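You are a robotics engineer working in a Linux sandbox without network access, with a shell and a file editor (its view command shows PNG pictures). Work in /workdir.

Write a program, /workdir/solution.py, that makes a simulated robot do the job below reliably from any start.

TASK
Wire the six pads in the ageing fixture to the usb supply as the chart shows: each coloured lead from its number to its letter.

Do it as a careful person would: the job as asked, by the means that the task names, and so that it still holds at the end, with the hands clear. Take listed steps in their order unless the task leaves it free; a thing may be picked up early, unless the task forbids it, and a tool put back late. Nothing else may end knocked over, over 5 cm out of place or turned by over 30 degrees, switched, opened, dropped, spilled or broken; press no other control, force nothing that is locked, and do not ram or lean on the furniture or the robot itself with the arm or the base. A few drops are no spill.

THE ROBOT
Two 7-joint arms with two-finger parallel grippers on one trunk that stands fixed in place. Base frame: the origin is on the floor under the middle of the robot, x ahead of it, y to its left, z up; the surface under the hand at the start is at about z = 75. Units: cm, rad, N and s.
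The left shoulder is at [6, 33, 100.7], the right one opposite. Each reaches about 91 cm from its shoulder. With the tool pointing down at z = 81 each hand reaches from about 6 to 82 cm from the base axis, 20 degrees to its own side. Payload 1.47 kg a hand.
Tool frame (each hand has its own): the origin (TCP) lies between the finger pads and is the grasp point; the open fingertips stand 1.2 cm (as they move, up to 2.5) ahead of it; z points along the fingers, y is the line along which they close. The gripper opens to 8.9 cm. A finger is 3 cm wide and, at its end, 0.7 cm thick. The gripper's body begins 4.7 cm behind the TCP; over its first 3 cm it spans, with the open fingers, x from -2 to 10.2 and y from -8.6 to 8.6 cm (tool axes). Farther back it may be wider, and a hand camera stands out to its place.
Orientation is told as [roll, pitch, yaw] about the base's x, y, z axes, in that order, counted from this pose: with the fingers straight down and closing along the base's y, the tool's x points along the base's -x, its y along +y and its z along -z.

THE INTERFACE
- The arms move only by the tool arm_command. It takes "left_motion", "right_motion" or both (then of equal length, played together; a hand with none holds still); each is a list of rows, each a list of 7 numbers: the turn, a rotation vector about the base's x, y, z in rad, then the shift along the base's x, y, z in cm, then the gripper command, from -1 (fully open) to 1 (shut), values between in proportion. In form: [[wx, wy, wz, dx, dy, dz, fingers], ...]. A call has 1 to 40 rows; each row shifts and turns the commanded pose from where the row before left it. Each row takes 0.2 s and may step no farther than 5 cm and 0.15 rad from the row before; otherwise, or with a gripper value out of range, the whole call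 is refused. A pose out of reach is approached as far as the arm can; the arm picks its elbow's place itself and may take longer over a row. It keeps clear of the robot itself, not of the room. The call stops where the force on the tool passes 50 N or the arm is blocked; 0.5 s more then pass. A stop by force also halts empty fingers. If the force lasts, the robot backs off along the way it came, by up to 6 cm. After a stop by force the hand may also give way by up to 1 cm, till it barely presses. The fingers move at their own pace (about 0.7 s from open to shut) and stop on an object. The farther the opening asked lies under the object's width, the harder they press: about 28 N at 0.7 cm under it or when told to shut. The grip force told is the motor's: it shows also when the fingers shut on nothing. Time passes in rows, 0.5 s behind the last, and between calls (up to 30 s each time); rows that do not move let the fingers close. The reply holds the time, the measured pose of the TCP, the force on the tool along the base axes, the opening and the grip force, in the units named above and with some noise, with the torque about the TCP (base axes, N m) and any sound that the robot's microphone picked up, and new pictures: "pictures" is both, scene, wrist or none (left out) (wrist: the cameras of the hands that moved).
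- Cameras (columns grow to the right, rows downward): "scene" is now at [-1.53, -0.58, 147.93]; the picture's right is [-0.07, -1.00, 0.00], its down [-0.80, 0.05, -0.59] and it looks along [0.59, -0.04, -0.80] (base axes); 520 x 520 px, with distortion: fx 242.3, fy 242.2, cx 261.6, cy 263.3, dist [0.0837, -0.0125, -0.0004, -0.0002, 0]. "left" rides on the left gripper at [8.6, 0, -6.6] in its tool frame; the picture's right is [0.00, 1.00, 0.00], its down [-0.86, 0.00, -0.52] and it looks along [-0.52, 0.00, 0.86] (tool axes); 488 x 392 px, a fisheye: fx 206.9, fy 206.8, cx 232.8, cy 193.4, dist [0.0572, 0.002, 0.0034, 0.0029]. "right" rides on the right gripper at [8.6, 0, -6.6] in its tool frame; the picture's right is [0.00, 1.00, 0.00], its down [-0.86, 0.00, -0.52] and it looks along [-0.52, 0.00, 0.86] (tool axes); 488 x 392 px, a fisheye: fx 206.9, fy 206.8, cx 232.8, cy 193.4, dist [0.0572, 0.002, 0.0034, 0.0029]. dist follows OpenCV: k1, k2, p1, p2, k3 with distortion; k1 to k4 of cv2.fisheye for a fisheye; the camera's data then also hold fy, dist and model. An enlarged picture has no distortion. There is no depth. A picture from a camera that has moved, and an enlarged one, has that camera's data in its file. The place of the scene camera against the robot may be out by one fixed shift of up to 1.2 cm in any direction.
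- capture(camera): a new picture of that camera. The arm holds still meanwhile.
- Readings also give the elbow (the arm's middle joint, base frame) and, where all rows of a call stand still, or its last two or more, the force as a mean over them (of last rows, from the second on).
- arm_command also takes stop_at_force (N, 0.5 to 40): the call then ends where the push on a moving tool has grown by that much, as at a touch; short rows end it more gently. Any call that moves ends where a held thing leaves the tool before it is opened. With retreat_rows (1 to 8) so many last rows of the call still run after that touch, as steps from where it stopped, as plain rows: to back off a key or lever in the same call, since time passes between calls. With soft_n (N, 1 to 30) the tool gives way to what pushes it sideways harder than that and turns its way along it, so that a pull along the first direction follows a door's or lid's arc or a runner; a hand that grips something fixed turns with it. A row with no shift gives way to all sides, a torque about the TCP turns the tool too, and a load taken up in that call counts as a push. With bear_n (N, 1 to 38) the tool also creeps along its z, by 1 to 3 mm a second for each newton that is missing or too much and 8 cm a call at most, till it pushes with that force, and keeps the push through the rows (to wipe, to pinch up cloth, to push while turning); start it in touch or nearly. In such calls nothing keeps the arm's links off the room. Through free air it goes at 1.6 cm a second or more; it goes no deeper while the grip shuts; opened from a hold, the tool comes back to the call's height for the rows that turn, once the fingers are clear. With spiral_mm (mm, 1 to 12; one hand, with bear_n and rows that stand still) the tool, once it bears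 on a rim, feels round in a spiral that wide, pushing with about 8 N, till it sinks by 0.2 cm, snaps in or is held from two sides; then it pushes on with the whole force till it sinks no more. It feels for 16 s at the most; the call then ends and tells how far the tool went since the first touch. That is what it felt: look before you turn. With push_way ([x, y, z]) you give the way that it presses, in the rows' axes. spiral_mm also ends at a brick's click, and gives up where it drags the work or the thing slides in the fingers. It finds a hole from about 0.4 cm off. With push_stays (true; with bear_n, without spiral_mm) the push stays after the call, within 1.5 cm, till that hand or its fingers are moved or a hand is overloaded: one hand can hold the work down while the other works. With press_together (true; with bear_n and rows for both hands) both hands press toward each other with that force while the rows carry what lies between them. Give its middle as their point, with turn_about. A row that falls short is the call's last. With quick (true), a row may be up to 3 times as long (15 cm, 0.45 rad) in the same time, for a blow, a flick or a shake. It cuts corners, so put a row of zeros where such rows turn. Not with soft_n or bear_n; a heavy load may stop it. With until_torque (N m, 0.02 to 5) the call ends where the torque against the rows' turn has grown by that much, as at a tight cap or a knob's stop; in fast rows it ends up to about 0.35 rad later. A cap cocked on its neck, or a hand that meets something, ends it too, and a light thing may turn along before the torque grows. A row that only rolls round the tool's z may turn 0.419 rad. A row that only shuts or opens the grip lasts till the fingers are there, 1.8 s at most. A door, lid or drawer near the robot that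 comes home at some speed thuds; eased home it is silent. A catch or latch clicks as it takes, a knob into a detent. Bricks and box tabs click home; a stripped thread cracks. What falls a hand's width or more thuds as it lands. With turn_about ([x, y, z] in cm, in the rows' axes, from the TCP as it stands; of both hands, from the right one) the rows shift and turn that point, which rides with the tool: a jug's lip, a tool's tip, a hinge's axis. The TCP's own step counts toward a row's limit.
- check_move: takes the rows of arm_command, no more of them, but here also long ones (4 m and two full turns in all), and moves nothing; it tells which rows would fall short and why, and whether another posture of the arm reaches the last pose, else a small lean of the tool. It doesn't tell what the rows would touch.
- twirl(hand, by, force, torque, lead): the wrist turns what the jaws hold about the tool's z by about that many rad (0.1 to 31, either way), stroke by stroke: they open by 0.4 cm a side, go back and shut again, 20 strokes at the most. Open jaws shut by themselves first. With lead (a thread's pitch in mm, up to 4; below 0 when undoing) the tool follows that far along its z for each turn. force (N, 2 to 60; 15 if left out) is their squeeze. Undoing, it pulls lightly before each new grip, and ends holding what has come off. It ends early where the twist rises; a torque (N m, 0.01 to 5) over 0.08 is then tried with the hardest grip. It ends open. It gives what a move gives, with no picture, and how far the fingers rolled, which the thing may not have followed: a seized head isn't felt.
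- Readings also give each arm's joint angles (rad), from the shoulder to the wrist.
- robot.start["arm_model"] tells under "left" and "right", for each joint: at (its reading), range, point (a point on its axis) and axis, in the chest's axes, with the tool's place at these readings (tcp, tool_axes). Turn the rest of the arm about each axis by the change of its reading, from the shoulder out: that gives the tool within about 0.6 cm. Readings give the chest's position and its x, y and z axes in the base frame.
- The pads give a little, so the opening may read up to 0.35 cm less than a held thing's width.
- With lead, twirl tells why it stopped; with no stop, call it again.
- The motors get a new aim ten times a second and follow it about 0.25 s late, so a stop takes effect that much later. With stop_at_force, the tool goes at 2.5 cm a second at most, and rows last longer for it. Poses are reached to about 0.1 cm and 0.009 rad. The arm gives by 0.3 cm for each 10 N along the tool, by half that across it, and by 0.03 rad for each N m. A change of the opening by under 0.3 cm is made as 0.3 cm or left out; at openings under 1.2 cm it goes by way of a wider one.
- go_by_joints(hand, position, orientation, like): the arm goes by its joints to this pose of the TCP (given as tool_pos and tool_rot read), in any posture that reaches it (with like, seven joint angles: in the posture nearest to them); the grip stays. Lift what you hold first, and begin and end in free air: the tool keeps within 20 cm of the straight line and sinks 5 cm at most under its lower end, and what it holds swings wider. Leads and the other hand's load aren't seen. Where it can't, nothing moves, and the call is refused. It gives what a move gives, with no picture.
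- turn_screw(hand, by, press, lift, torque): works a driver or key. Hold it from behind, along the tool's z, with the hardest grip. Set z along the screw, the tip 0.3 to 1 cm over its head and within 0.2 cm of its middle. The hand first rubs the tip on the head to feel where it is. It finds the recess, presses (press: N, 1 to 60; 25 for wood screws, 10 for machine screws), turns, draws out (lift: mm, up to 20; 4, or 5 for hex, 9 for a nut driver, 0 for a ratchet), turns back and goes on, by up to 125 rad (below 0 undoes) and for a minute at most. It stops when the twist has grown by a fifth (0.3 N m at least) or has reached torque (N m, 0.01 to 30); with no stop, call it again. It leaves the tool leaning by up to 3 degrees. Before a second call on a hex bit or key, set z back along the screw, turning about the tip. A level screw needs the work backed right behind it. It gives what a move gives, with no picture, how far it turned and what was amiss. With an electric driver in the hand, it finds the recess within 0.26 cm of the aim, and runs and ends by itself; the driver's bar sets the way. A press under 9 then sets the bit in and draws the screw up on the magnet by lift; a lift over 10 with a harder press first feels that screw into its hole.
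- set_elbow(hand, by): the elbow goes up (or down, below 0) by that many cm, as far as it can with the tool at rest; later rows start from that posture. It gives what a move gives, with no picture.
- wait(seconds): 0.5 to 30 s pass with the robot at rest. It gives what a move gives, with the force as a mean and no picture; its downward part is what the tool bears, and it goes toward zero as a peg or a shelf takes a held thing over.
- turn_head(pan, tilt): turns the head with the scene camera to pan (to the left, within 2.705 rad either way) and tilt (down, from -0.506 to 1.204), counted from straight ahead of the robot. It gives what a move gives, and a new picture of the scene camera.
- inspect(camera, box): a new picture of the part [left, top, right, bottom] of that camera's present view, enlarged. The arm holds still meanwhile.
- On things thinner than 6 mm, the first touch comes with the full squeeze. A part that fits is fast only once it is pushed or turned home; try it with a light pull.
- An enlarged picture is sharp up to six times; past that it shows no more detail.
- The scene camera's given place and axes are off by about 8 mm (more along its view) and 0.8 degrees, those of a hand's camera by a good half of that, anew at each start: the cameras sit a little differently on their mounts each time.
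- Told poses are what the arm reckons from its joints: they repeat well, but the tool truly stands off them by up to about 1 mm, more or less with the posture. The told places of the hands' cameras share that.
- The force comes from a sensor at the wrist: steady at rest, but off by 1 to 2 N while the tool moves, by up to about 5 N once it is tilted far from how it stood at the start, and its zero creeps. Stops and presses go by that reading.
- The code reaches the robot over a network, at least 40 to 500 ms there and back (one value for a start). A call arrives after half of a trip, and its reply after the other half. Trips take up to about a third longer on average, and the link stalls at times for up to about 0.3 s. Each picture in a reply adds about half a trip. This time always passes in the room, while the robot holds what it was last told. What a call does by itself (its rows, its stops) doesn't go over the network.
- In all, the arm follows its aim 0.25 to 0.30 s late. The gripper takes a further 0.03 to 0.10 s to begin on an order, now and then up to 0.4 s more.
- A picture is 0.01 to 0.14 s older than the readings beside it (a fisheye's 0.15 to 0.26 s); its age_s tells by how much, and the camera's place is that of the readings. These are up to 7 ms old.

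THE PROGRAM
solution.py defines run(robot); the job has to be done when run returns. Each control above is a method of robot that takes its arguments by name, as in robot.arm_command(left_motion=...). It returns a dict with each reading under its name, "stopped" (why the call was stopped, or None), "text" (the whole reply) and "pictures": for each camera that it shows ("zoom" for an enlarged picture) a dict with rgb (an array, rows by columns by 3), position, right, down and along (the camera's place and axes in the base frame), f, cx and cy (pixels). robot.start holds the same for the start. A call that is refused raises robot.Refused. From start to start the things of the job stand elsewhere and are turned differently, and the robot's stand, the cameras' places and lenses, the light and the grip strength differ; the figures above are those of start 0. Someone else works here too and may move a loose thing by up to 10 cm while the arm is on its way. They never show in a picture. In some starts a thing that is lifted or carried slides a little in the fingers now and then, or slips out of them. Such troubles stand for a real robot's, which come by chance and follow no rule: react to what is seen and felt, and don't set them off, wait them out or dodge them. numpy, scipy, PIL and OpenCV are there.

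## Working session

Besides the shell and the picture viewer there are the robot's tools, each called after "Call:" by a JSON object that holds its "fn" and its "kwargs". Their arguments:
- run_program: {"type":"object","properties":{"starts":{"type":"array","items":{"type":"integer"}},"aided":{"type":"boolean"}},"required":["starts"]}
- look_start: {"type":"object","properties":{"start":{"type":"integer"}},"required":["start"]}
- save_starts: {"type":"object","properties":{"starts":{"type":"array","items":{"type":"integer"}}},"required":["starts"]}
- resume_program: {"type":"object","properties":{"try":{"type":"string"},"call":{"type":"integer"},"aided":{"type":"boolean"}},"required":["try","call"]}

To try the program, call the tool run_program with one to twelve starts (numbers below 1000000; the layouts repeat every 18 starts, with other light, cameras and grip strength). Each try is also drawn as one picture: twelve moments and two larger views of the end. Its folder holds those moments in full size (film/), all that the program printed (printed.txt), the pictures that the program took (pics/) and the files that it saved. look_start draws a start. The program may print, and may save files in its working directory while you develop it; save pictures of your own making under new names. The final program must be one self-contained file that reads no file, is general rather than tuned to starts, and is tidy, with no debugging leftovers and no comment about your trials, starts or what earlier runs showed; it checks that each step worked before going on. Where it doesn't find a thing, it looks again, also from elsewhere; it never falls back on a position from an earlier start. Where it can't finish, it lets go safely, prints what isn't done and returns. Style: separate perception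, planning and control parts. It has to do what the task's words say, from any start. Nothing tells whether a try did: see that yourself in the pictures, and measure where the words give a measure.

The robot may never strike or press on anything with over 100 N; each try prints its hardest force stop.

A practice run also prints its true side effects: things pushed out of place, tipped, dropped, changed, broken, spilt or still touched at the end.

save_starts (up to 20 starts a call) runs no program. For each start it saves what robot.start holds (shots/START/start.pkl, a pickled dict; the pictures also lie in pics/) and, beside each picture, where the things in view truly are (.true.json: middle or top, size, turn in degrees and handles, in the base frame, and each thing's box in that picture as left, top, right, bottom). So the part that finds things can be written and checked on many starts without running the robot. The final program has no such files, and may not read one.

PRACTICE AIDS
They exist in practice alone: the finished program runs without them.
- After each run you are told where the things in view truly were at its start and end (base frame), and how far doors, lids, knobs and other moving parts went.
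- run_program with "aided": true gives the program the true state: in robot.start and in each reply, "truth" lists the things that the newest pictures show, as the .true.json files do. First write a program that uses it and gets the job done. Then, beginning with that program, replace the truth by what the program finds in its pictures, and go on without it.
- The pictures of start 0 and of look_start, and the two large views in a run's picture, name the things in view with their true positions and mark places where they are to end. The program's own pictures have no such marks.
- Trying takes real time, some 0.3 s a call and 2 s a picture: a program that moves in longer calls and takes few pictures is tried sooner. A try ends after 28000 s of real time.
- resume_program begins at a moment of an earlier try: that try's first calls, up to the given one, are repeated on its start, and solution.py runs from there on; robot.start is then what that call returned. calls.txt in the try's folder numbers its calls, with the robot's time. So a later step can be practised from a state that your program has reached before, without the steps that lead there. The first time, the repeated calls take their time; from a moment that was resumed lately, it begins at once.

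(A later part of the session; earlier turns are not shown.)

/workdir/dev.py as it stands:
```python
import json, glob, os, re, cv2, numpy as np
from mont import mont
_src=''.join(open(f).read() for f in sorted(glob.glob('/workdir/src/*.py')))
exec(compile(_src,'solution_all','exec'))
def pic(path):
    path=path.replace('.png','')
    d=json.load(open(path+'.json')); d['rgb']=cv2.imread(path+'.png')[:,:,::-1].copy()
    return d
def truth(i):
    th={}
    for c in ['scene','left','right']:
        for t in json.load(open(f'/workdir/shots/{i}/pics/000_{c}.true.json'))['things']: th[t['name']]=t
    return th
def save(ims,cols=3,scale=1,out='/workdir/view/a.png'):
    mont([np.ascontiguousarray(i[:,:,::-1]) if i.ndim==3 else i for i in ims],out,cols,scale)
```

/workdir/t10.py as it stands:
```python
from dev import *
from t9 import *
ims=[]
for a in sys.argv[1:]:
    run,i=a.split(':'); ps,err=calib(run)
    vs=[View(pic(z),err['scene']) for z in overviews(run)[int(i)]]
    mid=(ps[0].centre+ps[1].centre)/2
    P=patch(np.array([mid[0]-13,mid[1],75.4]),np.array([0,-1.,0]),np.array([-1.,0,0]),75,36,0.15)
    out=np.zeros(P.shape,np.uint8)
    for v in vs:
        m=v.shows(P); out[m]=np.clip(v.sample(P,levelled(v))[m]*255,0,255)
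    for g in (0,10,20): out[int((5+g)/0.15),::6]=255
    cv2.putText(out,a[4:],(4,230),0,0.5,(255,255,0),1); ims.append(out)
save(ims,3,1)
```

Call:
{"fn": "run_program", "kwargs": {"starts": [55,61,62,68,70,71,67,60,64,54,57,65]}}

```text
start 55: the program ran to its end; ended at 1334 s after 673 calls; force stops 0; side effects: none; picture: runs/030_start55/film.png
truly, at the start (base frame, cm): red test lead middle [54.8, 1.8, 75.3]; wide red plug middle [52.6, -13.7, 75.4], turned -179.0 degrees; small red plug middle [56.9, -13.3, 75.4], turned 179.0 degrees; yellow test lead middle [39.3, -34.4, 75.2]; wide yellow plug middle [36.4, -19.2, 75.4], turned 3.0 degrees; small yellow plug middle [40.6, -18.9, 75.4], turned 3.0 degrees; blue test lead middle [55.3, -35.9, 75.3]; wide blue plug middle [55.9, -20.3, 75.4], turned -11.0 degrees; small blue plug middle [60.2, -21.3, 75.4], turned -11.0 degrees; white test lead middle [58.4, 9.2, 75.3]; wide white plug middle [54.7, -5.8, 75.4], turned 171.0 degrees; small white plug middle [58.9, -6.3, 75.4], turned 175.0 degrees; black test lead middle [54.1, 6.3, 75.4]; wide black plug middle [42.7, -5.4, 75.4], turned 144.0 degrees; small black plug middle [47.4, -6.8, 75.5], turned 140.0 degrees; orange test lead middle [53.3, -43.2, 75.3]
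truly, at the end (base frame, cm): red test lead middle [56.2, -8.1, 77.6]; wide red plug middle [62.1, 11.7, 79.2], turned -89.0 degrees; small red plug middle [62.1, -25.8, 79.2], turned -88.0 degrees; yellow test lead middle [50.7, -8.8, 77.0]; wide yellow plug middle [62.1, 7.3, 79.2], turned 90.0 degrees; small yellow plug middle [62.1, -21.3, 79.2], turned -90.0 degrees; blue test lead middle [54.5, -16.0, 78.0]; wide blue plug middle [62.1, 2.8, 79.2], turned -90.0 degrees; small blue plug middle [62.1, -34.7, 79.2], turned -92.0 degrees; white test lead middle [57.1, -13.1, 76.9]; wide white plug middle [62.1, -1.8, 79.2], turned -90.0 degrees; small white plug middle [62.1, -30.3, 79.2], turned -90.0 degrees; black test lead middle [56.0, -21.1, 78.5]; wide black plug middle [62.1, -6.2, 79.2], turned -90.0 degrees; small black plug middle [62.1, -43.7, 79.2], turned -93.0 degrees; orange test lead middle [59.2, -28.6, 78.6]
seated 12 actions 26 probes 13 pops 1

start 61: the program ran to its end; ended at 1048 s after 510 calls; force stops 0; side effects: none; picture: runs/030_start61/film.png
truly, at the start (base frame, cm): red test lead middle [43.9, 16.8, 75.4]; wide red plug middle [39.2, 2.3, 75.4], turned 170.0 degrees; small red plug middle [43.3, 1.6, 75.4], turned 170.0 degrees; yellow test lead middle [29.2, -23.5, 75.2]; wide yellow plug middle [25.4, -8.5, 75.4], turned 6.0 degrees; small yellow plug middle [29.6, -8.0, 75.4], turned 6.0 degrees; blue test lead middle [41.8, -24.9, 75.2]; wide blue plug middle [44.6, -9.7, 75.4], turned -18.0 degrees; small blue plug middle [48.6, -11.0, 75.4], turned -18.0 degrees; white test lead middle [38.2, 25.1, 75.3]; wide white plug middle [43.9, 10.8, 75.4], turned -156.0 degrees; small white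 plug middle [47.6, 12.8, 75.4], turned -153.0 degrees; black test lead middle [32.3, 30.1, 75.3]; wide black plug middle [26.7, 16.0, 75.4], turned 169.0 degrees; small black plug middle [30.5, 14.4, 75.4], turned 167.0 degrees; orange test lead middle [39.7, -23.5, 75.4]
truly, at the end (base frame, cm): red test lead middle [40.9, 8.9, 77.3]; wide red plug middle [52.1, 26.8, 79.2], turned -90.0 degrees; small red plug middle [52.1, -10.7, 79.2], turned -90.0 degrees; yellow test lead middle [39.4, 4.9, 76.9]; wide yellow plug middle [52.1, 22.3, 79.2], turned -89.0 degrees; small yellow plug middle [52.1, -6.2, 79.2], turned -90.0 degrees; blue test lead middle [41.9, 0.0, 76.7]; wide blue plug middle [52.1, 17.8, 79.2], turned -90.0 degrees; small blue plug middle [52.1, -19.6, 79.2], turned -93.0 degrees; white test lead middle [43.6, 1.9, 78.2]; wide white plug middle [52.1, 13.3, 79.2], turned -90.0 degrees; small white plug middle [52.1, -15.2, 79.2], turned -91.0 degrees; black test lead middle [41.9, -7.4, 78.0]; wide black plug middle [52.1, 8.7, 79.2], turned -90.0 degrees; small black plug middle [52.1, -28.7, 79.2], turned -90.0 degrees; orange test lead middle [43.9, -13.8, 76.7]
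seated 12 actions 17 probes 14 pops 0

start 62: the program ran to its end; ended at 958 s after 464 calls; force stops 0; side effects: none; picture: runs/030_start62/film.png
truly, at the start (base frame, cm): red test lead middle [54.3, 18.0, 75.3]; wide red plug middle [51.0, 3.3, 75.4], turned 169.0 degrees; small red plug middle [55.1, 2.5, 75.4], turned 169.0 degrees; yellow test lead middle [28.2, -18.6, 74.9]; wide yellow plug middle [32.6, -3.8, 75.4], turned -24.0 degrees; small yellow plug middle [36.5, -5.5, 75.4], turned -24.0 degrees; blue test lead middle [54.9, -24.9, 75.2]; wide blue plug middle [49.5, -10.4, 75.4], turned 12.0 degrees; small blue plug middle [53.6, -9.5, 75.4], turned 12.0 degrees; white test lead middle [49.2, 34.3, 75.2]; wide white plug middle [49.2, 18.8, 75.4], turned -172.0 degrees; small white plug middle [53.4, 19.3, 75.4], turned -172.0 degrees; black test lead middle [40.6, 28.4, 75.2]; wide black plug middle [34.7, 14.1, 75.4], turned 166.0 degrees; small black plug middle [38.8, 13.0, 75.4], turned 166.0 degrees; orange test lead middle [45.0, -17.9, 75.2]
truly, at the end (base frame, cm): red test lead middle [52.5, 12.4, 77.3]; wide red plug middle [57.1, 31.8, 79.2], turned -90.0 degrees; small red plug middle [57.1, -5.8, 79.2], turned -90.0 degrees; yellow test lead middle [43.8, 12.7, 76.7]; wide yellow plug middle [57.1, 27.2, 79.2], turned -90.0 degrees; small yellow plug middle [57.1, -1.2, 79.2], turned -90.0 degrees; blue test lead middle [47.7, 4.1, 76.3]; wide blue plug middle [57.1, 22.8, 79.2], turned -90.0 degrees; small blue plug middle [57.1, -14.7, 79.2], turned -91.0 degrees; white test lead middle [53.2, 6.5, 78.6]; wide white plug middle [57.1, 18.3, 79.2], turned -90.0 degrees; small white plug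 middle [57.1, -10.2, 79.2], turned -90.0 degrees; black test lead middle [46.1, -4.7, 76.9]; wide black plug middle [57.1, 13.8, 79.2], turned -90.0 degrees; small black plug middle [57.1, -23.8, 79.2], turned 90.0 degrees; orange test lead middle [48.7, -8.2, 76.6]
seated 12 actions 18 probes 12 pops 0

start 68: the program ran to its end; ended at 1072 s after 509 calls; force stops 0; side effects: none; picture: runs/030_start68/film.png
truly, at the start (base frame, cm): red test lead middle [46.3, 24.2, 75.2]; wide red plug middle [45.4, 8.8, 75.4], turned -175.0 degrees; small red plug middle [49.6, 9.1, 75.4], turned -175.0 degrees; yellow test lead middle [41.2, -25.9, 75.2]; wide yellow plug middle [42.6, -10.9, 75.4], turned -7.0 degrees; small yellow plug middle [46.8, -11.4, 75.4], turned -7.0 degrees; blue test lead middle [49.9, -39.4, 75.3]; wide blue plug middle [54.8, -24.9, 75.4], turned -23.0 degrees; small blue plug middle [58.6, -26.5, 75.4], turned -27.0 degrees; white test lead middle [53.8, 12.6, 75.2]; wide white plug middle [55.4, -2.8, 75.4], turned -166.0 degrees; small white plug middle [59.5, -1.9, 75.4], turned -166.0 degrees; black test lead middle [38.9, 19.9, 75.2]; wide black plug middle [37.9, 4.4, 75.4], turned -176.0 degrees; small black plug middle [42.1, 4.7, 75.4], turned -176.0 degrees; orange test lead middle [48.4, -33.7, 75.3]
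truly, at the end (base frame, cm): red test lead middle [51.7, -1.9, 76.4]; wide red plug middle [62.1, 16.8, 79.2], turned -90.0 degrees; small red plug middle [62.1, -20.7, 79.2], turned 90.0 degrees; yellow test lead middle [50.6, -5.0, 77.1]; wide yellow plug middle [62.0, 12.3, 79.2], turned -89.0 degrees; small yellow plug middle [62.1, -16.2, 79.2], turned -90.0 degrees; blue test lead middle [60.3, -12.8, 77.3]; wide blue plug middle [62.1, 7.7, 79.2], turned -89.0 degrees; small blue plug middle [62.1, -29.7, 79.2], turned -92.0 degrees; white test lead middle [56.5, -9.2, 76.3]; wide white plug middle [62.1, 3.3, 79.2], turned -90.0 degrees; small white plug middle [62.1, -25.2, 79.2], turned -90.0 degrees; black test lead middle [53.9, -18.8, 77.5]; wide black plug middle [62.1, -1.2, 79.2], turned -90.0 degrees; small black plug middle [62.1, -38.7, 79.2], turned -90.0 degrees; orange test lead middle [56.8, -22.9, 79.0]
seated 12 actions 19 probes 12 pops 0

start 70: the program ran to its end; ended at 1178 s after 531 calls; force stops 0; side effects: none; picture: runs/030_start70/film.png
truly, at the start (base frame, cm): red test lead middle [56.7, -0.1, 75.2]; wide red plug middle [60.3, -13.2, 75.4], turned 178.0 degrees; small red plug middle [64.5, -13.4, 75.4], turned 178.0 degrees; yellow test lead middle [47.2, -23.6, 75.3]; wide yellow plug middle [46.6, -9.1, 75.4], turned 13.0 degrees; small yellow plug middle [50.7, -8.1, 75.4], turned 13.0 degrees; blue test lead middle [64.3, -37.9, 75.2]; wide blue plug middle [58.7, -23.5, 75.4], turned 13.0 degrees; small blue plug middle [62.8, -22.5, 75.4], turned 13.0 degrees; white test lead middle [60.2, 11.8, 75.2]; wide white plug middle [59.8, -3.7, 75.4], turned -174.0 degrees; small white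 plug middle [63.9, -3.2, 75.4], turned -174.0 degrees; black test lead middle [44.6, 15.8, 75.2]; wide black plug middle [45.1, 0.3, 75.4], turned -170.0 degrees; small black plug middle [49.3, 1.0, 75.4], turned -170.0 degrees; orange test lead middle [44.4, -31.4, 75.2]
truly, at the end (base frame, cm): red test lead middle [61.7, -4.0, 76.4]; wide red plug middle [67.1, 16.8, 79.2], turned -90.0 degrees; small red plug middle [67.1, -20.7, 79.2], turned -91.0 degrees; yellow test lead middle [54.9, -3.8, 77.0]; wide yellow plug middle [67.1, 12.3, 79.2], turned -90.0 degrees; small yellow plug middle [67.1, -16.2, 79.2], turned -91.0 degrees; blue test lead middle [60.5, -13.5, 76.3]; wide blue plug middle [67.0, 7.7, 79.2], turned -86.0 degrees; small blue plug middle [67.1, -29.7, 79.2], turned -91.0 degrees; white test lead middle [55.3, -8.2, 77.0]; wide white plug middle [67.1, 3.3, 79.2], turned -90.0 degrees; small white plug middle [67.1, -25.2, 79.2], turned -90.0 degrees; black test lead middle [57.0, -21.5, 77.3]; wide black plug middle [67.1, -1.2, 79.2], turned -90.0 degrees; small black plug middle [67.1, -38.7, 79.2], turned -90.0 degrees; orange test lead middle [59.5, -21.4, 77.1]
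seated 12 actions 20 probes 14 pops 0

start 71: the program ran to its end; ended at 1035 s after 548 calls; force stops 0; side effects: none; picture: runs/030_start71/film.png
truly, at the start (base frame, cm): red test lead middle [34.8, 26.9, 75.3]; wide red plug middle [41.6, 12.9, 75.4], turned -146.0 degrees; small red plug middle [45.3, 15.6, 75.5], turned -148.0 degrees; yellow test lead middle [40.6, -25.5, 75.4]; wide yellow plug middle [32.1, -13.0, 75.4], turned 19.0 degrees; small yellow plug middle [34.5, -11.2, 75.4], turned 25.0 degrees; blue test lead middle [54.3, -24.2, 75.2]; wide blue plug middle [49.4, -9.5, 75.4], turned 10.0 degrees; small blue plug middle [53.6, -8.8, 75.4], turned 10.0 degrees; white test lead middle [53.8, 19.9, 75.2]; wide white plug middle [50.4, 4.8, 75.4], turned 175.0 degrees; small white plug middle [54.5, 4.4, 75.4], turned 175.0 degrees; black test lead middle [41.9, 27.5, 75.3]; wide black plug middle [32.3, 15.5, 75.5], turned 150.0 degrees; small black plug middle [36.2, 12.9, 75.5], turned 149.0 degrees; orange test lead middle [40.9, -15.9, 75.2]
truly, at the end (base frame, cm): red test lead middle [52.2, 8.4, 77.9]; wide red plug middle [57.1, 26.7, 79.2], turned -89.0 degrees; small red plug middle [57.1, -10.7, 79.2], turned -91.0 degrees; yellow test lead middle [43.8, 6.9, 76.5]; wide yellow plug middle [57.1, 22.3, 79.2], turned -90.0 degrees; small yellow plug middle [57.1, -6.2, 79.2], turned -90.0 degrees; blue test lead middle [51.9, -3.9, 76.6]; wide blue plug middle [57.0, 17.6, 79.1], turned -87.0 degrees; small blue plug middle [57.1, -19.7, 79.2], turned -92.0 degrees; white test lead middle [53.4, 2.9, 76.4]; wide white plug middle [57.1, 13.3, 79.2], turned -90.0 degrees; small white plug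 middle [57.1, -15.3, 79.2], turned -90.0 degrees; black test lead middle [50.1, -6.2, 76.9]; wide black plug middle [57.1, 8.8, 79.2], turned -90.0 degrees; small black plug middle [57.1, -28.7, 79.1], turned 89.0 degrees; orange test lead middle [50.4, -11.7, 76.9]
seated 12 actions 19 probes 15 pops 0

start 67: the program ran to its end; ended at 2490 s after 1237 calls; force stops 0; side effects: none; picture: runs/030_start67/film.png
truly, at the start (base frame, cm): red test lead middle [48.7, 16.1, 75.2]; wide red plug middle [49.8, 0.6, 75.4], turned -168.0 degrees; small red plug middle [53.9, 1.5, 75.4], turned -168.0 degrees; yellow test lead middle [36.5, -41.5, 73.9]; wide yellow plug middle [42.1, -27.3, 75.5], turned -30.0 degrees; small yellow plug middle [45.7, -29.4, 75.4], turned -30.0 degrees; blue test lead middle [63.9, -43.4, 75.3]; wide blue plug middle [59.3, -29.2, 75.4], turned 17.0 degrees; small blue plug middle [63.3, -27.9, 75.4], turned 17.0 degrees; white test lead middle [60.4, 2.5, 75.2]; wide white plug middle [60.2, -13.3, 75.4], turned -157.0 degrees; small white plug middle [64.1, -11.7, 75.4], turned -157.0 degrees; black test lead middle [46.4, 3.1, 75.2]; wide black plug middle [46.0, -11.1, 75.4], turned 164.0 degrees; small black plug middle [50.0, -12.3, 75.4], turned 164.0 degrees; orange test lead middle [60.6, -35.4, 75.2]
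truly, at the end (base frame, cm): red test lead middle [56.9, -7.3, 77.0]; wide red plug middle [67.1, 11.8, 79.2], turned -90.0 degrees; small red plug middle [67.1, -25.7, 79.2], turned 90.0 degrees; yellow test lead middle [55.3, -6.9, 77.7]; wide yellow plug middle [67.1, 7.3, 79.2], turned -89.0 degrees; small yellow plug middle [67.1, -21.3, 79.2], turned -90.0 degrees; blue test lead middle [58.8, -15.5, 76.4]; wide blue plug middle [66.8, 3.0, 79.2], turned -96.0 degrees; small blue plug middle [67.0, -34.7, 79.2], turned -91.0 degrees; white test lead middle [62.5, -13.1, 79.7]; wide white plug middle [67.0, -1.8, 79.3], turned 91.0 degrees; small white plug middle [67.1, -30.2, 79.2], turned -91.0 degrees; black test lead middle [58.9, -22.2, 77.2]; wide black plug middle [67.0, -6.1, 79.2], turned -94.0 degrees; small black plug middle [67.1, -43.7, 79.2], turned -92.0 degrees; orange test lead middle [62.4, -26.2, 76.2]
seated 12 actions 53 probes 33 pops 3

start 60: the program ran to its end; ended at 1501 s after 780 calls; force stops 0; side effects: none; picture: runs/030_start60/film.png
truly, at the start (base frame, cm): red test lead middle [37.2, 34.8, 75.2]; wide red plug middle [39.4, 19.6, 75.4], turned -173.0 degrees; small red plug middle [43.3, 20.7, 75.4], turned -164.0 degrees; yellow test lead middle [36.2, -11.2, 75.2]; wide yellow plug middle [32.6, 2.5, 75.4], turned 28.0 degrees; small yellow plug middle [36.3, 4.5, 75.4], turned 28.0 degrees; blue test lead middle [52.6, -13.3, 75.2]; wide blue plug middle [50.9, 1.4, 75.4], turned 13.0 degrees; small blue plug middle [55.0, 2.3, 75.4], turned 13.0 degrees; white test lead middle [51.7, 26.5, 75.2]; wide white plug middle [50.1, 11.1, 75.4], turned -178.0 degrees; small white plug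 middle [54.3, 11.2, 75.4], turned -178.0 degrees; black test lead middle [34.4, 29.1, 75.3]; wide black plug middle [30.9, 13.8, 75.4], turned 174.0 degrees; small black plug middle [34.8, 13.8, 75.4], turned 178.0 degrees; orange test lead middle [40.9, -19.2, 75.2]
truly, at the end (base frame, cm): red test lead middle [51.3, 12.8, 77.3]; wide red plug middle [57.1, 31.8, 79.2], turned -90.0 degrees; small red plug middle [57.1, -5.7, 79.2], turned -90.0 degrees; yellow test lead middle [43.8, 11.3, 76.5]; wide yellow plug middle [57.0, 27.2, 79.2], turned -89.0 degrees; small yellow plug middle [57.1, -1.3, 79.1], turned -89.0 degrees; blue test lead middle [47.9, 1.2, 76.9]; wide blue plug middle [57.1, 22.7, 79.2], turned -89.0 degrees; small blue plug middle [57.1, -14.8, 79.2], turned -90.0 degrees; white test lead middle [51.8, 2.3, 76.8]; wide white plug middle [57.1, 18.3, 79.2], turned -90.0 degrees; small white plug middle [57.1, -10.3, 79.2], turned -90.0 degrees; black test lead middle [46.3, -4.9, 77.0]; wide black plug middle [57.1, 13.8, 79.2], turned -90.0 degrees; small black plug middle [57.1, -23.8, 79.2], turned 90.0 degrees; orange test lead middle [48.1, -8.2, 76.3]
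seated 12 actions 30 probes 19 pops 0

start 64: the program ran to its end; ended at 1247 s after 651 calls; force stops 0; side effects: none; picture: runs/030_start64/film.png
truly, at the start (base frame, cm): red test lead middle [44.6, 13.9, 75.2]; wide red plug middle [45.1, -1.4, 75.4], turned -172.0 degrees; small red plug middle [49.3, -1.1, 75.4], turned -172.0 degrees; yellow test lead middle [32.5, -25.5, 75.0]; wide yellow plug middle [35.4, -10.4, 75.4], turned -19.0 degrees; small yellow plug middle [39.5, -11.6, 75.4], turned -19.0 degrees; blue test lead middle [57.8, -19.0, 75.2]; wide blue plug middle [55.8, -4.5, 75.4], turned 16.0 degrees; small blue plug middle [59.8, -3.3, 75.4], turned 16.0 degrees; white test lead middle [56.0, 28.5, 75.2]; wide white plug middle [54.6, 13.1, 75.4], turned -177.0 degrees; small white plug middle [58.8, 13.3, 75.4], turned -177.0 degrees; black test lead middle [36.7, 22.0, 75.2]; wide black plug middle [35.9, 6.3, 75.4], turned 175.0 degrees; small black plug middle [40.0, 7.2, 75.4], turned -177.0 degrees; orange test lead middle [33.7, -15.4, 75.0]
truly, at the end (base frame, cm): red test lead middle [53.9, 6.9, 76.7]; wide red plug middle [62.1, 26.8, 79.2], turned -90.0 degrees; small red plug middle [62.1, -10.7, 79.2], turned -90.0 degrees; yellow test lead middle [48.8, 7.8, 76.7]; wide yellow plug middle [62.1, 22.3, 79.2], turned -90.0 degrees; small yellow plug middle [62.1, -6.2, 79.2], turned -90.0 degrees; blue test lead middle [55.8, -0.9, 76.9]; wide blue plug middle [62.1, 17.8, 79.2], turned -89.0 degrees; small blue plug middle [62.1, -19.7, 79.2], turned -90.0 degrees; white test lead middle [52.5, 0.4, 76.2]; wide white plug middle [62.1, 13.3, 79.2], turned -90.0 degrees; small white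 plug middle [62.1, -15.2, 79.2], turned -90.0 degrees; black test lead middle [53.7, -7.8, 77.1]; wide black plug middle [62.1, 8.8, 79.3], turned 90.0 degrees; small black plug middle [62.1, -28.7, 79.2], turned 90.0 degrees; orange test lead middle [48.9, -10.3, 76.7]
seated 12 actions 22 probes 13 pops 1

start 54: the program ran to its end; ended at 1097 s after 462 calls; force stops 0; side effects: none; picture: runs/030_start54/film.png
truly, at the start (base frame, cm): red test lead middle [50.3, 7.9, 75.2]; wide red plug middle [52.2, -7.4, 75.4], turned -168.0 degrees; small red plug middle [56.3, -6.5, 75.4], turned -168.0 degrees; yellow test lead middle [35.1, -20.0, 75.2]; wide yellow plug middle [37.8, -4.8, 75.4], turned -18.0 degrees; small yellow plug middle [41.8, -6.1, 75.4], turned -18.0 degrees; blue test lead middle [57.2, -34.3, 75.2]; wide blue plug middle [54.6, -19.9, 75.4], turned 18.0 degrees; small blue plug middle [58.6, -18.5, 75.4], turned 18.0 degrees; white test lead middle [53.9, 22.0, 75.2]; wide white plug middle [54.0, 6.5, 75.4], turned -172.0 degrees; small white plug middle [58.2, 7.1, 75.4], turned -172.0 degrees; black test lead middle [37.7, 21.1, 75.2]; wide black plug middle [39.7, 5.7, 75.4], turned -165.0 degrees; small black plug middle [43.8, 6.8, 75.4], turned -165.0 degrees; orange test lead middle [40.1, -28.9, 75.2]
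truly, at the end (base frame, cm): red test lead middle [54.3, 4.6, 78.0]; wide red plug middle [62.1, 21.8, 79.2], turned -90.0 degrees; small red plug middle [62.1, -15.7, 79.2], turned -91.0 degrees; yellow test lead middle [50.9, 2.9, 77.2]; wide yellow plug middle [62.1, 17.3, 79.2], turned 90.0 degrees; small yellow plug middle [62.1, -11.2, 79.2], turned -90.0 degrees; blue test lead middle [55.3, -8.1, 76.6]; wide blue plug middle [62.1, 12.8, 79.2], turned -90.0 degrees; small blue plug middle [62.1, -24.7, 79.2], turned -91.0 degrees; white test lead middle [59.0, -1.7, 76.5]; wide white plug middle [62.1, 8.3, 79.2], turned -90.0 degrees; small white plug middle [62.1, -20.2, 79.2], turned -91.0 degrees; black test lead middle [50.7, -14.6, 77.2]; wide black plug middle [62.1, 3.8, 79.2], turned -90.0 degrees; small black plug middle [62.1, -33.7, 79.1], turned -92.0 degrees; orange test lead middle [51.2, -16.8, 76.4]
seated 12 actions 15 probes 14 pops 0

start 57: the program ran to its end; ended at 2658 s after 1256 calls; force stops 0; side effects: none; picture: runs/030_start57/film.png
truly, at the start (base frame, cm): red test lead middle [34.7, 18.9, 75.3]; wide red plug middle [41.4, 5.4, 75.4], turned -146.0 degrees; small red plug middle [44.9, 7.7, 75.4], turned -146.0 degrees; yellow test lead middle [39.3, -29.7, 75.2]; wide yellow plug middle [32.1, -16.0, 75.4], turned 20.0 degrees; small yellow plug middle [36.1, -14.6, 75.4], turned 20.0 degrees; blue test lead middle [52.7, -21.6, 75.2]; wide blue plug middle [50.8, -6.9, 75.4], turned 13.0 degrees; small blue plug middle [54.9, -5.9, 75.4], turned 13.0 degrees; white test lead middle [54.7, 22.5, 75.2]; wide white plug middle [51.9, 7.3, 75.4], turned 177.0 degrees; small white plug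 middle [56.1, 7.1, 75.4], turned 177.0 degrees; black test lead middle [43.9, 28.2, 75.2]; wide black plug middle [33.9, 16.4, 75.4], turned 147.0 degrees; small black plug middle [37.4, 14.1, 75.4], turned 147.0 degrees; orange test lead middle [38.2, -22.5, 75.3]
truly, at the end (base frame, cm): red test lead middle [36.6, 16.6, 75.7]; wide red plug middle [47.5, 21.7, 75.4], turned -46.0 degrees; small red plug middle [49.8, 7.6, 76.7], turned 41.0 degrees; yellow test lead middle [44.7, 5.8, 76.6]; wide yellow plug middle [57.1, 17.3, 79.2], turned -90.0 degrees; small yellow plug middle [57.1, -11.2, 79.2], turned -90.0 degrees; blue test lead middle [49.8, -6.8, 77.2]; wide blue plug middle [57.1, 12.8, 79.2], turned -90.0 degrees; small blue plug middle [57.1, -24.7, 79.2], turned -91.0 degrees; white test lead middle [48.9, -8.1, 75.9]; wide white plug middle [57.0, 8.3, 79.1], turned -91.0 degrees; small white plug middle [57.1, -20.2, 79.1], turned -90.0 degrees; black test lead middle [38.1, 1.9, 77.3]; wide black plug middle [56.9, 3.6, 79.3], turned 97.0 degrees; small black plug middle [23.9, -0.6, 64.3], turned 36.0 degrees; orange test lead middle [54.6, -14.1, 79.8]
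Not done (too many tries were needed). Not plugged in: the red lead's wide plug, the red lead's small plug, the black lead's small plug
seated 9 actions 49 probes 25 pops 5

start 65: the program ran to its end; ended at 806 s after 409 calls; force stops 0; side effects: none; picture: runs/030_start65/film.png
truly, at the start (base frame, cm): red test lead middle [37.2, 25.6, 75.2]; wide red plug middle [41.3, 10.8, 75.4], turned -157.0 degrees; small red plug middle [45.2, 12.4, 75.4], turned -157.0 degrees; yellow test lead middle [33.6, -13.9, 75.2]; wide yellow plug middle [30.2, 1.2, 75.4], turned 6.0 degrees; small yellow plug middle [34.4, 1.5, 75.4], turned 5.0 degrees; blue test lead middle [52.1, -17.0, 75.2]; wide blue plug middle [48.9, -2.7, 75.4], turned 20.0 degrees; small blue plug middle [52.8, -1.2, 75.4], turned 20.0 degrees; white test lead middle [49.1, 21.4, 75.2]; wide white plug middle [49.5, 5.9, 75.4], turned -171.0 degrees; small white plug middle [53.6, 6.5, 75.4], turned -171.0 degrees; black test lead middle [25.2, 25.1, 71.9]; wide black plug middle [31.2, 11.9, 75.5], turned -146.0 degrees; small black plug middle [34.5, 14.4, 75.5], turned -144.0 degrees; orange test lead middle [36.4, -21.7, 75.3]
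truly, at the end (base frame, cm): red test lead middle [50.7, 7.7, 76.3]; wide red plug middle [57.1, 26.8, 79.1], turned -90.0 degrees; small red plug middle [57.1, -10.7, 79.2], turned -90.0 degrees; yellow test lead middle [46.3, 2.6, 76.8]; wide yellow plug middle [57.1, 22.3, 79.2], turned -89.0 degrees; small yellow plug middle [57.1, -6.2, 79.2], turned -90.0 degrees; blue test lead middle [51.0, -1.0, 76.9]; wide blue plug middle [57.1, 17.8, 79.2], turned -90.0 degrees; small blue plug middle [57.1, -19.7, 79.2], turned -90.0 degrees; white test lead middle [53.9, 3.0, 76.6]; wide white plug middle [57.1, 13.3, 79.2], turned -90.0 degrees; small white plug middle [57.1, -15.2, 79.2], turned -91.0 degrees; black test lead middle [49.2, -9.6, 77.6]; wide black plug middle [57.1, 8.8, 79.2], turned -89.0 degrees; small black plug middle [57.1, -28.7, 79.2], turned -90.0 degrees; orange test lead middle [47.9, -12.3, 76.3]
seated 12 actions 13 probes 14 pops 0
```

```bash
cd /workdir; cat > s2.sh <<'EOF'
python3 sm.py $@ | sed -E 's/ (L\[[^]]*\]|esc[0-9.]*|y-?[0-9]+|off-0\.[0-9])//g; s/( \*search \[\])+/ *s/g; s/PASSED/P/g; s/\*lifted /^/; s/ stopped in row.{0,16}//g' | cut -c1-165
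EOF
sh s2.sh 030_start57
```

```text
0 50 0+12 wwhite 51,7 r MOVE  => g1.65 laid(48 13 0.11)
1 100 0+12 swhite 56,7 l SWEEP => swept
2 134 0+12 sblue 54,-5 l SWEEP => dn-0.15 swept
3 177 0+11 swhite 49,7 r in1  => g1.27 t0.10 p*6 S19 
4 273 1+10 wwhite 45,10 l off-1.2 in-1 => ld0.12 g1.65 t0.09 p S19 
5 342 2+9 wblue 50,-7 r PULL at(49,-25) by(-3,-16) => g0.27
6 378 2+10 sblue 50,-16 r  => g1.32 t0.00 p S19 
7 435 3+9 wblue 44,-22 r PULL at(46,-33) by(3,-8) => g0.32
8 466 3+9 wblue 44,-30 r PULL at(47,-41) by(7,-10) => g0.32
9 498 3+9 wblue 48,-41 r  => dn0.12 g1.65 t0.10 p S19 
10 577 4+8 sred 44,7 r  => g1.27 t0.11 p S19 
11 638 5+6 wred 41,5 l  => g1.65 t-0.02 p S19 
12 693 6+5 worange 35,-7 l  => g1.65 t0.17 p S19 
13 750 7+4 sorange 40,-7 r off-1.2 in-2 => g1.32 t-0.04 p S17 
14 823 8+3 wblack 37,14 l PULL at(40,22) by(2,6) => g0.27
15 848 8+4 wblack 38,19 l in-1 => g1.65 *retry SNAG[1.2, 1.6, -0.4] laid(41 9 0.16)
16 906 8+4 wblack 39,9 s1.06 l in2 => en0.14 slide
17 936 8+4 wblack 40,9 s1.05 l off-1.3 in-2 => en0.31 dn0.25 g0.32
18 974 8+4 wblack 39,11 l in1 => ld0.11 en0.13 dn0.14 g1.65 *retry t1.31 laid(47 17 0.31)
19 1044 8+4 wblack 46,16 r  => g1.89 h1.84 ^1.84 laid(47 22 0.34)
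20 1089 8+4 wblack 46,21 l PASS off-1.3  => g1.89 h1.89 ^1.89 laid(39 -3 1.44)
21 1165 8+3 wblack 33,-6 r PASS off2.2 => g0.0
22 1193 8+3 syellow 36,-14 s0.91 l in-2 => en0.11 dn0.11 g1.27 t-0.32 p S19  !!['pop'] None OUT orange wide
23 1254 8+3 worange 56,-0 s0.67 l SWEEP => dn0.84
24 1279 8+3 worange 56,-0 s0.60 l SWEEP => 
25 1296 8+3 worange 56,-0 s0.71 l SWEEP => dn0.83
26 1318 8+3 worange 56,-0 s0.89 r MOVE off-1.3 lean0.17 => dn0.39 g0.0
27 1344 8+3 worange 56,-0 l in-1 => g1.84 h1.84 ^1.84 laid(40 2 0.41)
28 1400 8+3 worange 40,3 r PASS off-1.3  => g1.65 t0.29 p*7 S21 [-0.00 -0.50]
29 1496 9+2 wyellow 32,-16 l => g1.65 t0.13 p S19 
30 1562 10+1 wblack 30,-6 l PASS off-1.2 in-2 => en0.12 g1.89 h0.92 ^0.92 P1.65 P1.65 t0.28 p S20  *s
31 1736 11+1 sblack 24,-3 s0.00 l PULL at(32,-2) by(15,4) => g0.24 *retry SNAG[-0.1, 0.2, 0.8] *s
32 1807 11+1 sblack 23,-0 s0.00 l PULL at(37,4) by(12,16) => g0.32 *retry !!['pop']G[0.4, -2.6, -1.6] !!['pop'] None OUT yellow small OUT black wide
33 1838 9+2 syellow 57,-7 l SWEEP => dn-0.17 swept
34 1868 9+1 syellow 52,-7 l SWEEP => dn-0.15 swept
35 1895 9+1 syellow 51,-6 l PULL at(43,2) by(-11,4) => g0.24
36 1925 9+2 sblack 55,6 r MOVE off-1.4  => g0.89 ^0.89 *retry laid(48 11 0.31)
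37 1971 9+2 syellow 41,0 r  => g1.27 t0.11 p S19 
38 2019 10+1 wblack 49,9 s1.04 l PULL at(42,4) by(-5,11) => g0.27
39 2047 10+1 wblack 42,7 r PULL at(38,15) by(-4,8) => dn0.34 g0.0
40 2068 10+1 wblack 38,5 l PASS off-1.2 => ld0.47 g1.89 h0.92 ^0.92 laid(39 -5 0.71)
41 2123 10+1 wblack 38,-6 r PASS off2.2  => g1.76 h0.89 ^0.89 P1.65 t0.57 p S19  *s
42 2251 11+1 sblack 24,-4 s0.00 l PULL at(34,-2) by(16,-4) => g0.19 *s
43 2301 11+1 sblack 24,-4 s0.00 l PULL at(35,-2) by(12,-10) => g0.24 *s
44 2367 11+1 sblack 24,-5 s0.00 l PULL at(35,-10) by(14,-7) => g0.19 OUT red small *s
45 2420 10+2 sred 60,-17 s0.00 r PULL at(44,6) by(-5,19) => g0.32 *retry !!['pop'] None !!['pop'] None OUT red wide *s
46 2502 9+3 sred 56,6 l PULL at(46,11) by(-8,3) => g0.24 *s
47 2558 9+3 sblack 24,-6 s0.00 l PULL at(37,-11) by(9,18) => g0.24 *s
48 2628 9+3 sblack 39,2 s0.00 r PULL at(44,6) by(2,12) => g0.0
```

```bash
cd /workdir && python3 t10.py 030_start57:14 030_start57:16 030_start57:19 030_start57:20 030_start57:21 030_start57:23 030_start57:30 030_start57:31 030_start57:32 030_start57:33 030_start57:42 030_start57:47; grep -n -A14 "^1089 seated" runs/030_start57/log.txt | cut -c1-140
```

```text
256:1089 seated 8 seen 4 wide black (46.1 21.1) -34deg s1.45 | l PASS off-1.2 in0 yaw326 lean0.00 esc0.0 cost1.3 entry
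257-  close ['wide black (46.0 21.2) -29deg s1.37', 'small black (46.2 21.2) -27deg s1.49']
258-  plan wide black (46.0 21.2) -29deg s1.37 | l PASS off-1.3 in0 yaw331 lean0.00 esc0.0 cost1.2 entry
259-  down 0.00 1111s [45.01, 21.81, 77.7, -0.0, -0.0, 5.78] F [-0.2, -0.3, 0.1] w 2.83 0.1 
260-  grip 1112s [44.99, 21.81, 77.69, -0.0, -0.0, 5.78] F [-0.3, -0.4, 0.2] w 1.89 27.6 
261-  high 1115s [44.99, 21.81, 77.95, -0.0, -0.0, 5.78] F [-0.1, -0.2, -0.2] w 1.89 27.8 
262-  carried 1116s [44.96, 21.82, 78.23, -0.0, -0.0, 5.78] F [-0.3, 0.0, 0.0] w 1.89 27.7 
263-  carried 1119s [44.99, 21.81, 84.06, -0.0, -0.0, 5.78] F [-0.4, 0.0, -0.2] w 1.89 27.8 
264-  *lifted 1.89
265-  carried 1120s [44.99, 21.82, 84.01, -0.0, -0.0, 5.78] F [-0.2, -0.1, 0.1] w 1.89 28.0 
266-  carried 1133s [39.19, -6.64, 83.94, 0.0, 0.01, -0.0] F [-0.2, 0.2, 0.2] w 1.89 28.3 
267-  carried 1137s [39.36, -6.47, 91.47, 0.0, -0.0, -0.0] F [0.1, 0.0, -0.1] w 1.89 27.9 
268-  carried 1139s [39.26, -6.44, 91.56, -0.79, -0.0, -0.01] F [0.2, 0.0, 0.0] w 0.89 28.1 
269-  carried 1143s [39.3, -6.42, 84.04, 0.0, -0.0, -0.0] F [-0.3, 0.0, 0.0] w 0.89 28.0 
270-  carried 1146s [39.17, -3.03, 83.93, 0.0, 0.0, -0.0] F [-0.1, -0.1, 0.1] w 0.89 28.3 
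```

View /workdir/view/a.png

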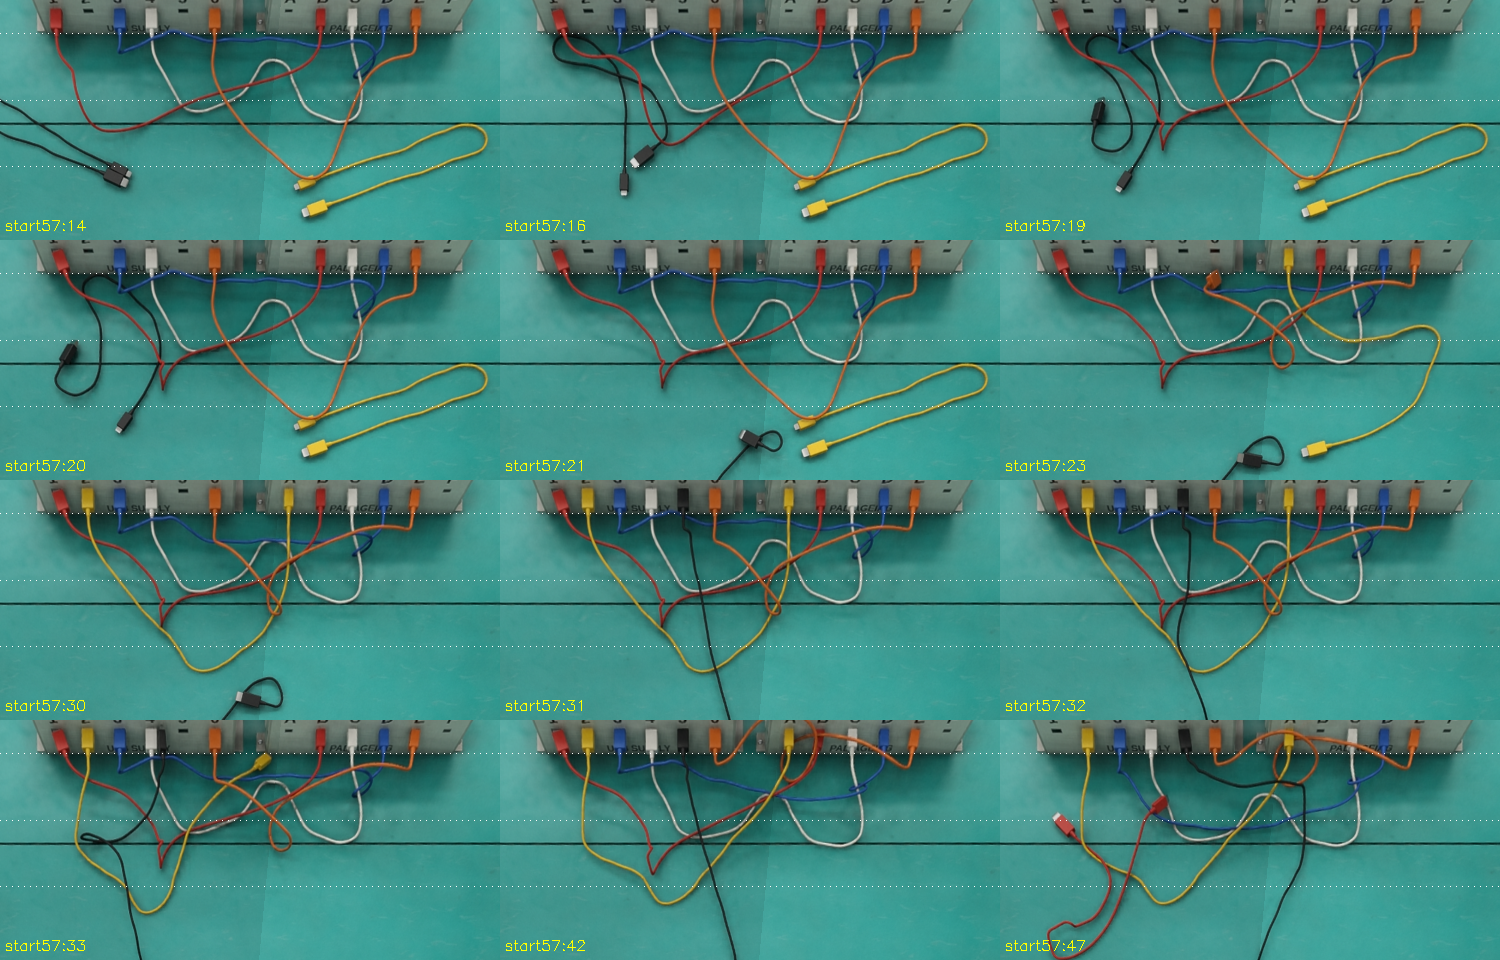

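```bash
cd /workdir; sh s2.sh 030_start67 | cut -c1-130;  sh s2.sh 030_start55 | grep -B1 -A1 pop; sh s2.sh 030_start64 | grep -B1 -A1 pop
```

```text
0 49 0+12 swhite 64,-11 r SWEEP => swept
1 91 0+11 sblue 63,-27 r in-1 lean-0.17 => g1.35 t0.28 p S20 
2 164 1+10 wblue 59,-29 r PULL at(59,-40) by(-8,-9) => dn0.30 g0.33
3 197 1+10 wblue 56,-39 r MOVE in-2 => g1.65 laid(46 -20 0.04)
4 266 1+10 wblue 46,-19 l  => g1.65 t0.17 p S19 
5 331 2+9 wwhite 59,-13 r off-1.2 in-2 => en0.44 slide
6 364 2+9 wwhite 59,-13 r PULL at(59,-9) by(-7,10) => dn0.30 g0.0
7 398 2+9 wwhite 58,-13 r PULL at(59,-8) by(-6,10) => dn0.23 g0.17
8 432 2+9 wwhite 58,-13 l PULL at(59,-6) by(-9,8) => dn0.22 g0.03
9 467 2+9 wwhite 58,-13 l PULL at(59,-5) by(-9,8) => dn0.25 g0.0
10 506 2+9 wwhite 58,-13 l PULL at(60,-3) by(-2,16) => dn0.28 g0.0
11 540 2+9 wwhite 58,-13 l PULL at(59,-7) by(0,6) => dn0.35 g0.0
12 578 2+9 sorange 59,-19 r off-1.4 in-1  => g1.29 t0.28 p S19 
13 648 3+8 worange 56,-18 r  => g1.65 t0.41 p S19 
14 712 4+7 wblack 45,-11 r  => g1.65 t0.29 p S19 
15 770 5+6 sblack 50,-12 r  => g1.29 t0.22 p S19 
16 836 6+5 wred 49,0 l => g1.65 t0.22 p S19 
17 906 7+4 sred 56,0 l PULL at(55,22) by(-6,7) => g0.33
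18 933 7+4 sred 48,18 r  => g1.32 t0.14 p S19 
19 1007 8+3 syellow 45,-29 r => g1.29 t0.20 p S17 
20 1068 9+2 wyellow 40,-25 l  => g1.65 t0.22 p S19 
21 1136 10+1 wwhite 58,-13 l PULL at(61,1) by(-1,6) => dn0.36 g0.26 *retry SNAG[3.0, -0.9, -0.1]
22 1161 10+1 wwhite 58,-13 l PULL at(60,-2) by(-7,10) => dn0.30 g0.0
23 1183 10+1 wwhite 58,-13 l PULL at(60,-4) by(-1,6) => g0.26
24 1214 10+2 wwhite 59,-11 s1.05 r in1 => g1.65 *retry *retry SNAG[-0.3, -2.1, 0.5] !!['pop']try !!['pop'] None laid(51 5 0.41) OU
25 1274 8+4 sblack 62,-33 r SWEEP => dn0.30 swept
26 1302 8+4 wblack 43,11 r  => g1.65 t0.17 p S17 
27 1365 9+3 sblack 60,-33 s1.02 r off-1.4 in-2 lean-0.09  => close:['small black (60.8 -33.6) -86deg s0.34']
28 1382 9+3 sblack 60,-33 s1.03 r off-1.4 in-1 lean-0.09  => close:['small black (60.8 -33.6) -85deg s0.34']
29 1399 9+3 sblack 60,-33 s1.03 r off-1.1  => close:['small black (60.7 -33.6) -85deg s0.32']
30 1416 9+3 sblack 60,-33 s1.03 r off-1.4 in-1 lean-0.09  => close:['small black (60.7 -33.5) -85deg s0.33'] *s
31 1468 9+3 sblack 64,-37 s0.00 r SWEEP => dn0.44 swept *s
32 1527 9+3 sblack 63,-38 s0.00 r SWEEP => dn0.25 !!['pop'] None swept OUT blue small
33 1550 8+4 sblue 66,-35 r off-1.4 lean-0.09  => g1.29 t0.19 p S20 
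34 1600 9+3 sblack 58,-34 r => g1.32 t0.15 p S19 
35 1651 10+2 wwhite 52,2 r in-2 => en0.76 dn0.74 g0.0
36 1686 10+2 wwhite 53,1 r in-2 => en0.79 dn0.75 g0.0
37 1720 10+2 wwhite 53,1 r off-1.3 in-1 => en0.78 dn0.75 g0.0
38 1753 10+2 wwhite 55,2 r off-1.2 in-2 => en0.74 dn0.77 g0.0
39 1787 10+2 wwhite 55,3 r in-2 => en0.65 slide
40 1816 10+2 swhite 59,-11 r in-1 => en0.78 dn0.75 g0.03
41 1851 10+2 wwhite 54,2 r off-1.2 in-2 => en0.41 g0.63
42 1890 10+2 swhite 59,-11 r in2  => g1.29 t0.13 p S17 
43 1950 11+1 wwhite 54,3 r off-1.0 in-2 => g0.0
44 1982 11+1 wwhite 54,1 s0.99 r off-1.0 in-2 => en0.78 dn0.72 g0.0
45 2014 11+1 wwhite 52,-0 r in1 => ld0.32 en0.92 dn0.78 g0.0
46 2047 11+1 wwhite 53,0 s1.02 r off-1.0 in-2 => ld-0.12 en0.76 dn0.54 g0.0
47 2081 11+1 wwhite 52,-0 l MOVE in-1 => en0.76 dn0.75 g0.0
48 2116 11+1 wwhite 52,-2 r in1 => ld0.30 en0.49 dn0.51 g1.65 laid(48 1 0.74)
49 2162 11+1 wwhite 47,1 r => dn0.76 g0.0
50 2194 11+1 wwhite 48,0 r in1 => en0.72 dn0.67 g0.0
51 2224 11+1 wwhite 47,-0 r in-2 => g1.65 *retry t-0.70 p*2 JAM t1.12 p*16 laid(55 6 1.62)
52 2433 11+1 wwhite 57,4 r off-1.0 in-2 => g1.65 t-0.97 p S19 
4 207 1+10 wred 52,-13 l  => g1.64 t0.33 p S19 
5 269 2+10 swhite 55,-6 l PULL at(56,7) by(-7,5) => g0.25 *retry SNAG[2.9, -0.4, -0.3] !!['pop'] None OUT red wide
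6 301 1+11 wred 42,20 l  => g1.77 h1.71 ^1.71 laid(40 4 0.38)
15 817 10+2 worange 34,1 l  => g1.64 t0.23 p S19 
16 865 11+1 sorange 46,-5 r in-2 => g1.33 *retry SNAG[1.5, 2.7, 0.2] !!['pop'] None laid(47 -14 0.13) OUT black wide
17 911 10+2 wblack 57,6 r SWEEP => dn0.21 swept
```

```bash
cd /workdir && python3 t10.py 030_start67:0 030_start67:1 030_start67:5 030_start67:12 030_start67:24 030_start67:27 030_start67:35 030_start67:44 030_start67:52; ls runs/030_start67/pics | wc -l; cat cl.py
```

```text
362
# close looks of given actions: cl.py RUN:idx ...
from dev import *
from ov import overviews
import sys
def num(f): return int(os.path.basename(f).split('_')[0])
def close(run,i,k=0):
    o=overviews(run); zs=sorted(glob.glob(f'runs/{run}/pics/*zoom.png'),key=num)
    return [z for z in zs if num(z)>num(o[i][1])][k]
if __name__=='__main__':
    ims=[]
    for a in sys.argv[1:]:
        run,i,*k=a.split(':'); im=pic(close(run,int(i),int(k[0]) if k else 0))['rgb']; im=cv2.resize(im,(372,372),interpolation=cv2.INTER_AREA)
        cv2.putText(im,a[9:],(4,16),0,0.55,(255,255,0),2); ims.append(im)
    save(ims,4,1)
```

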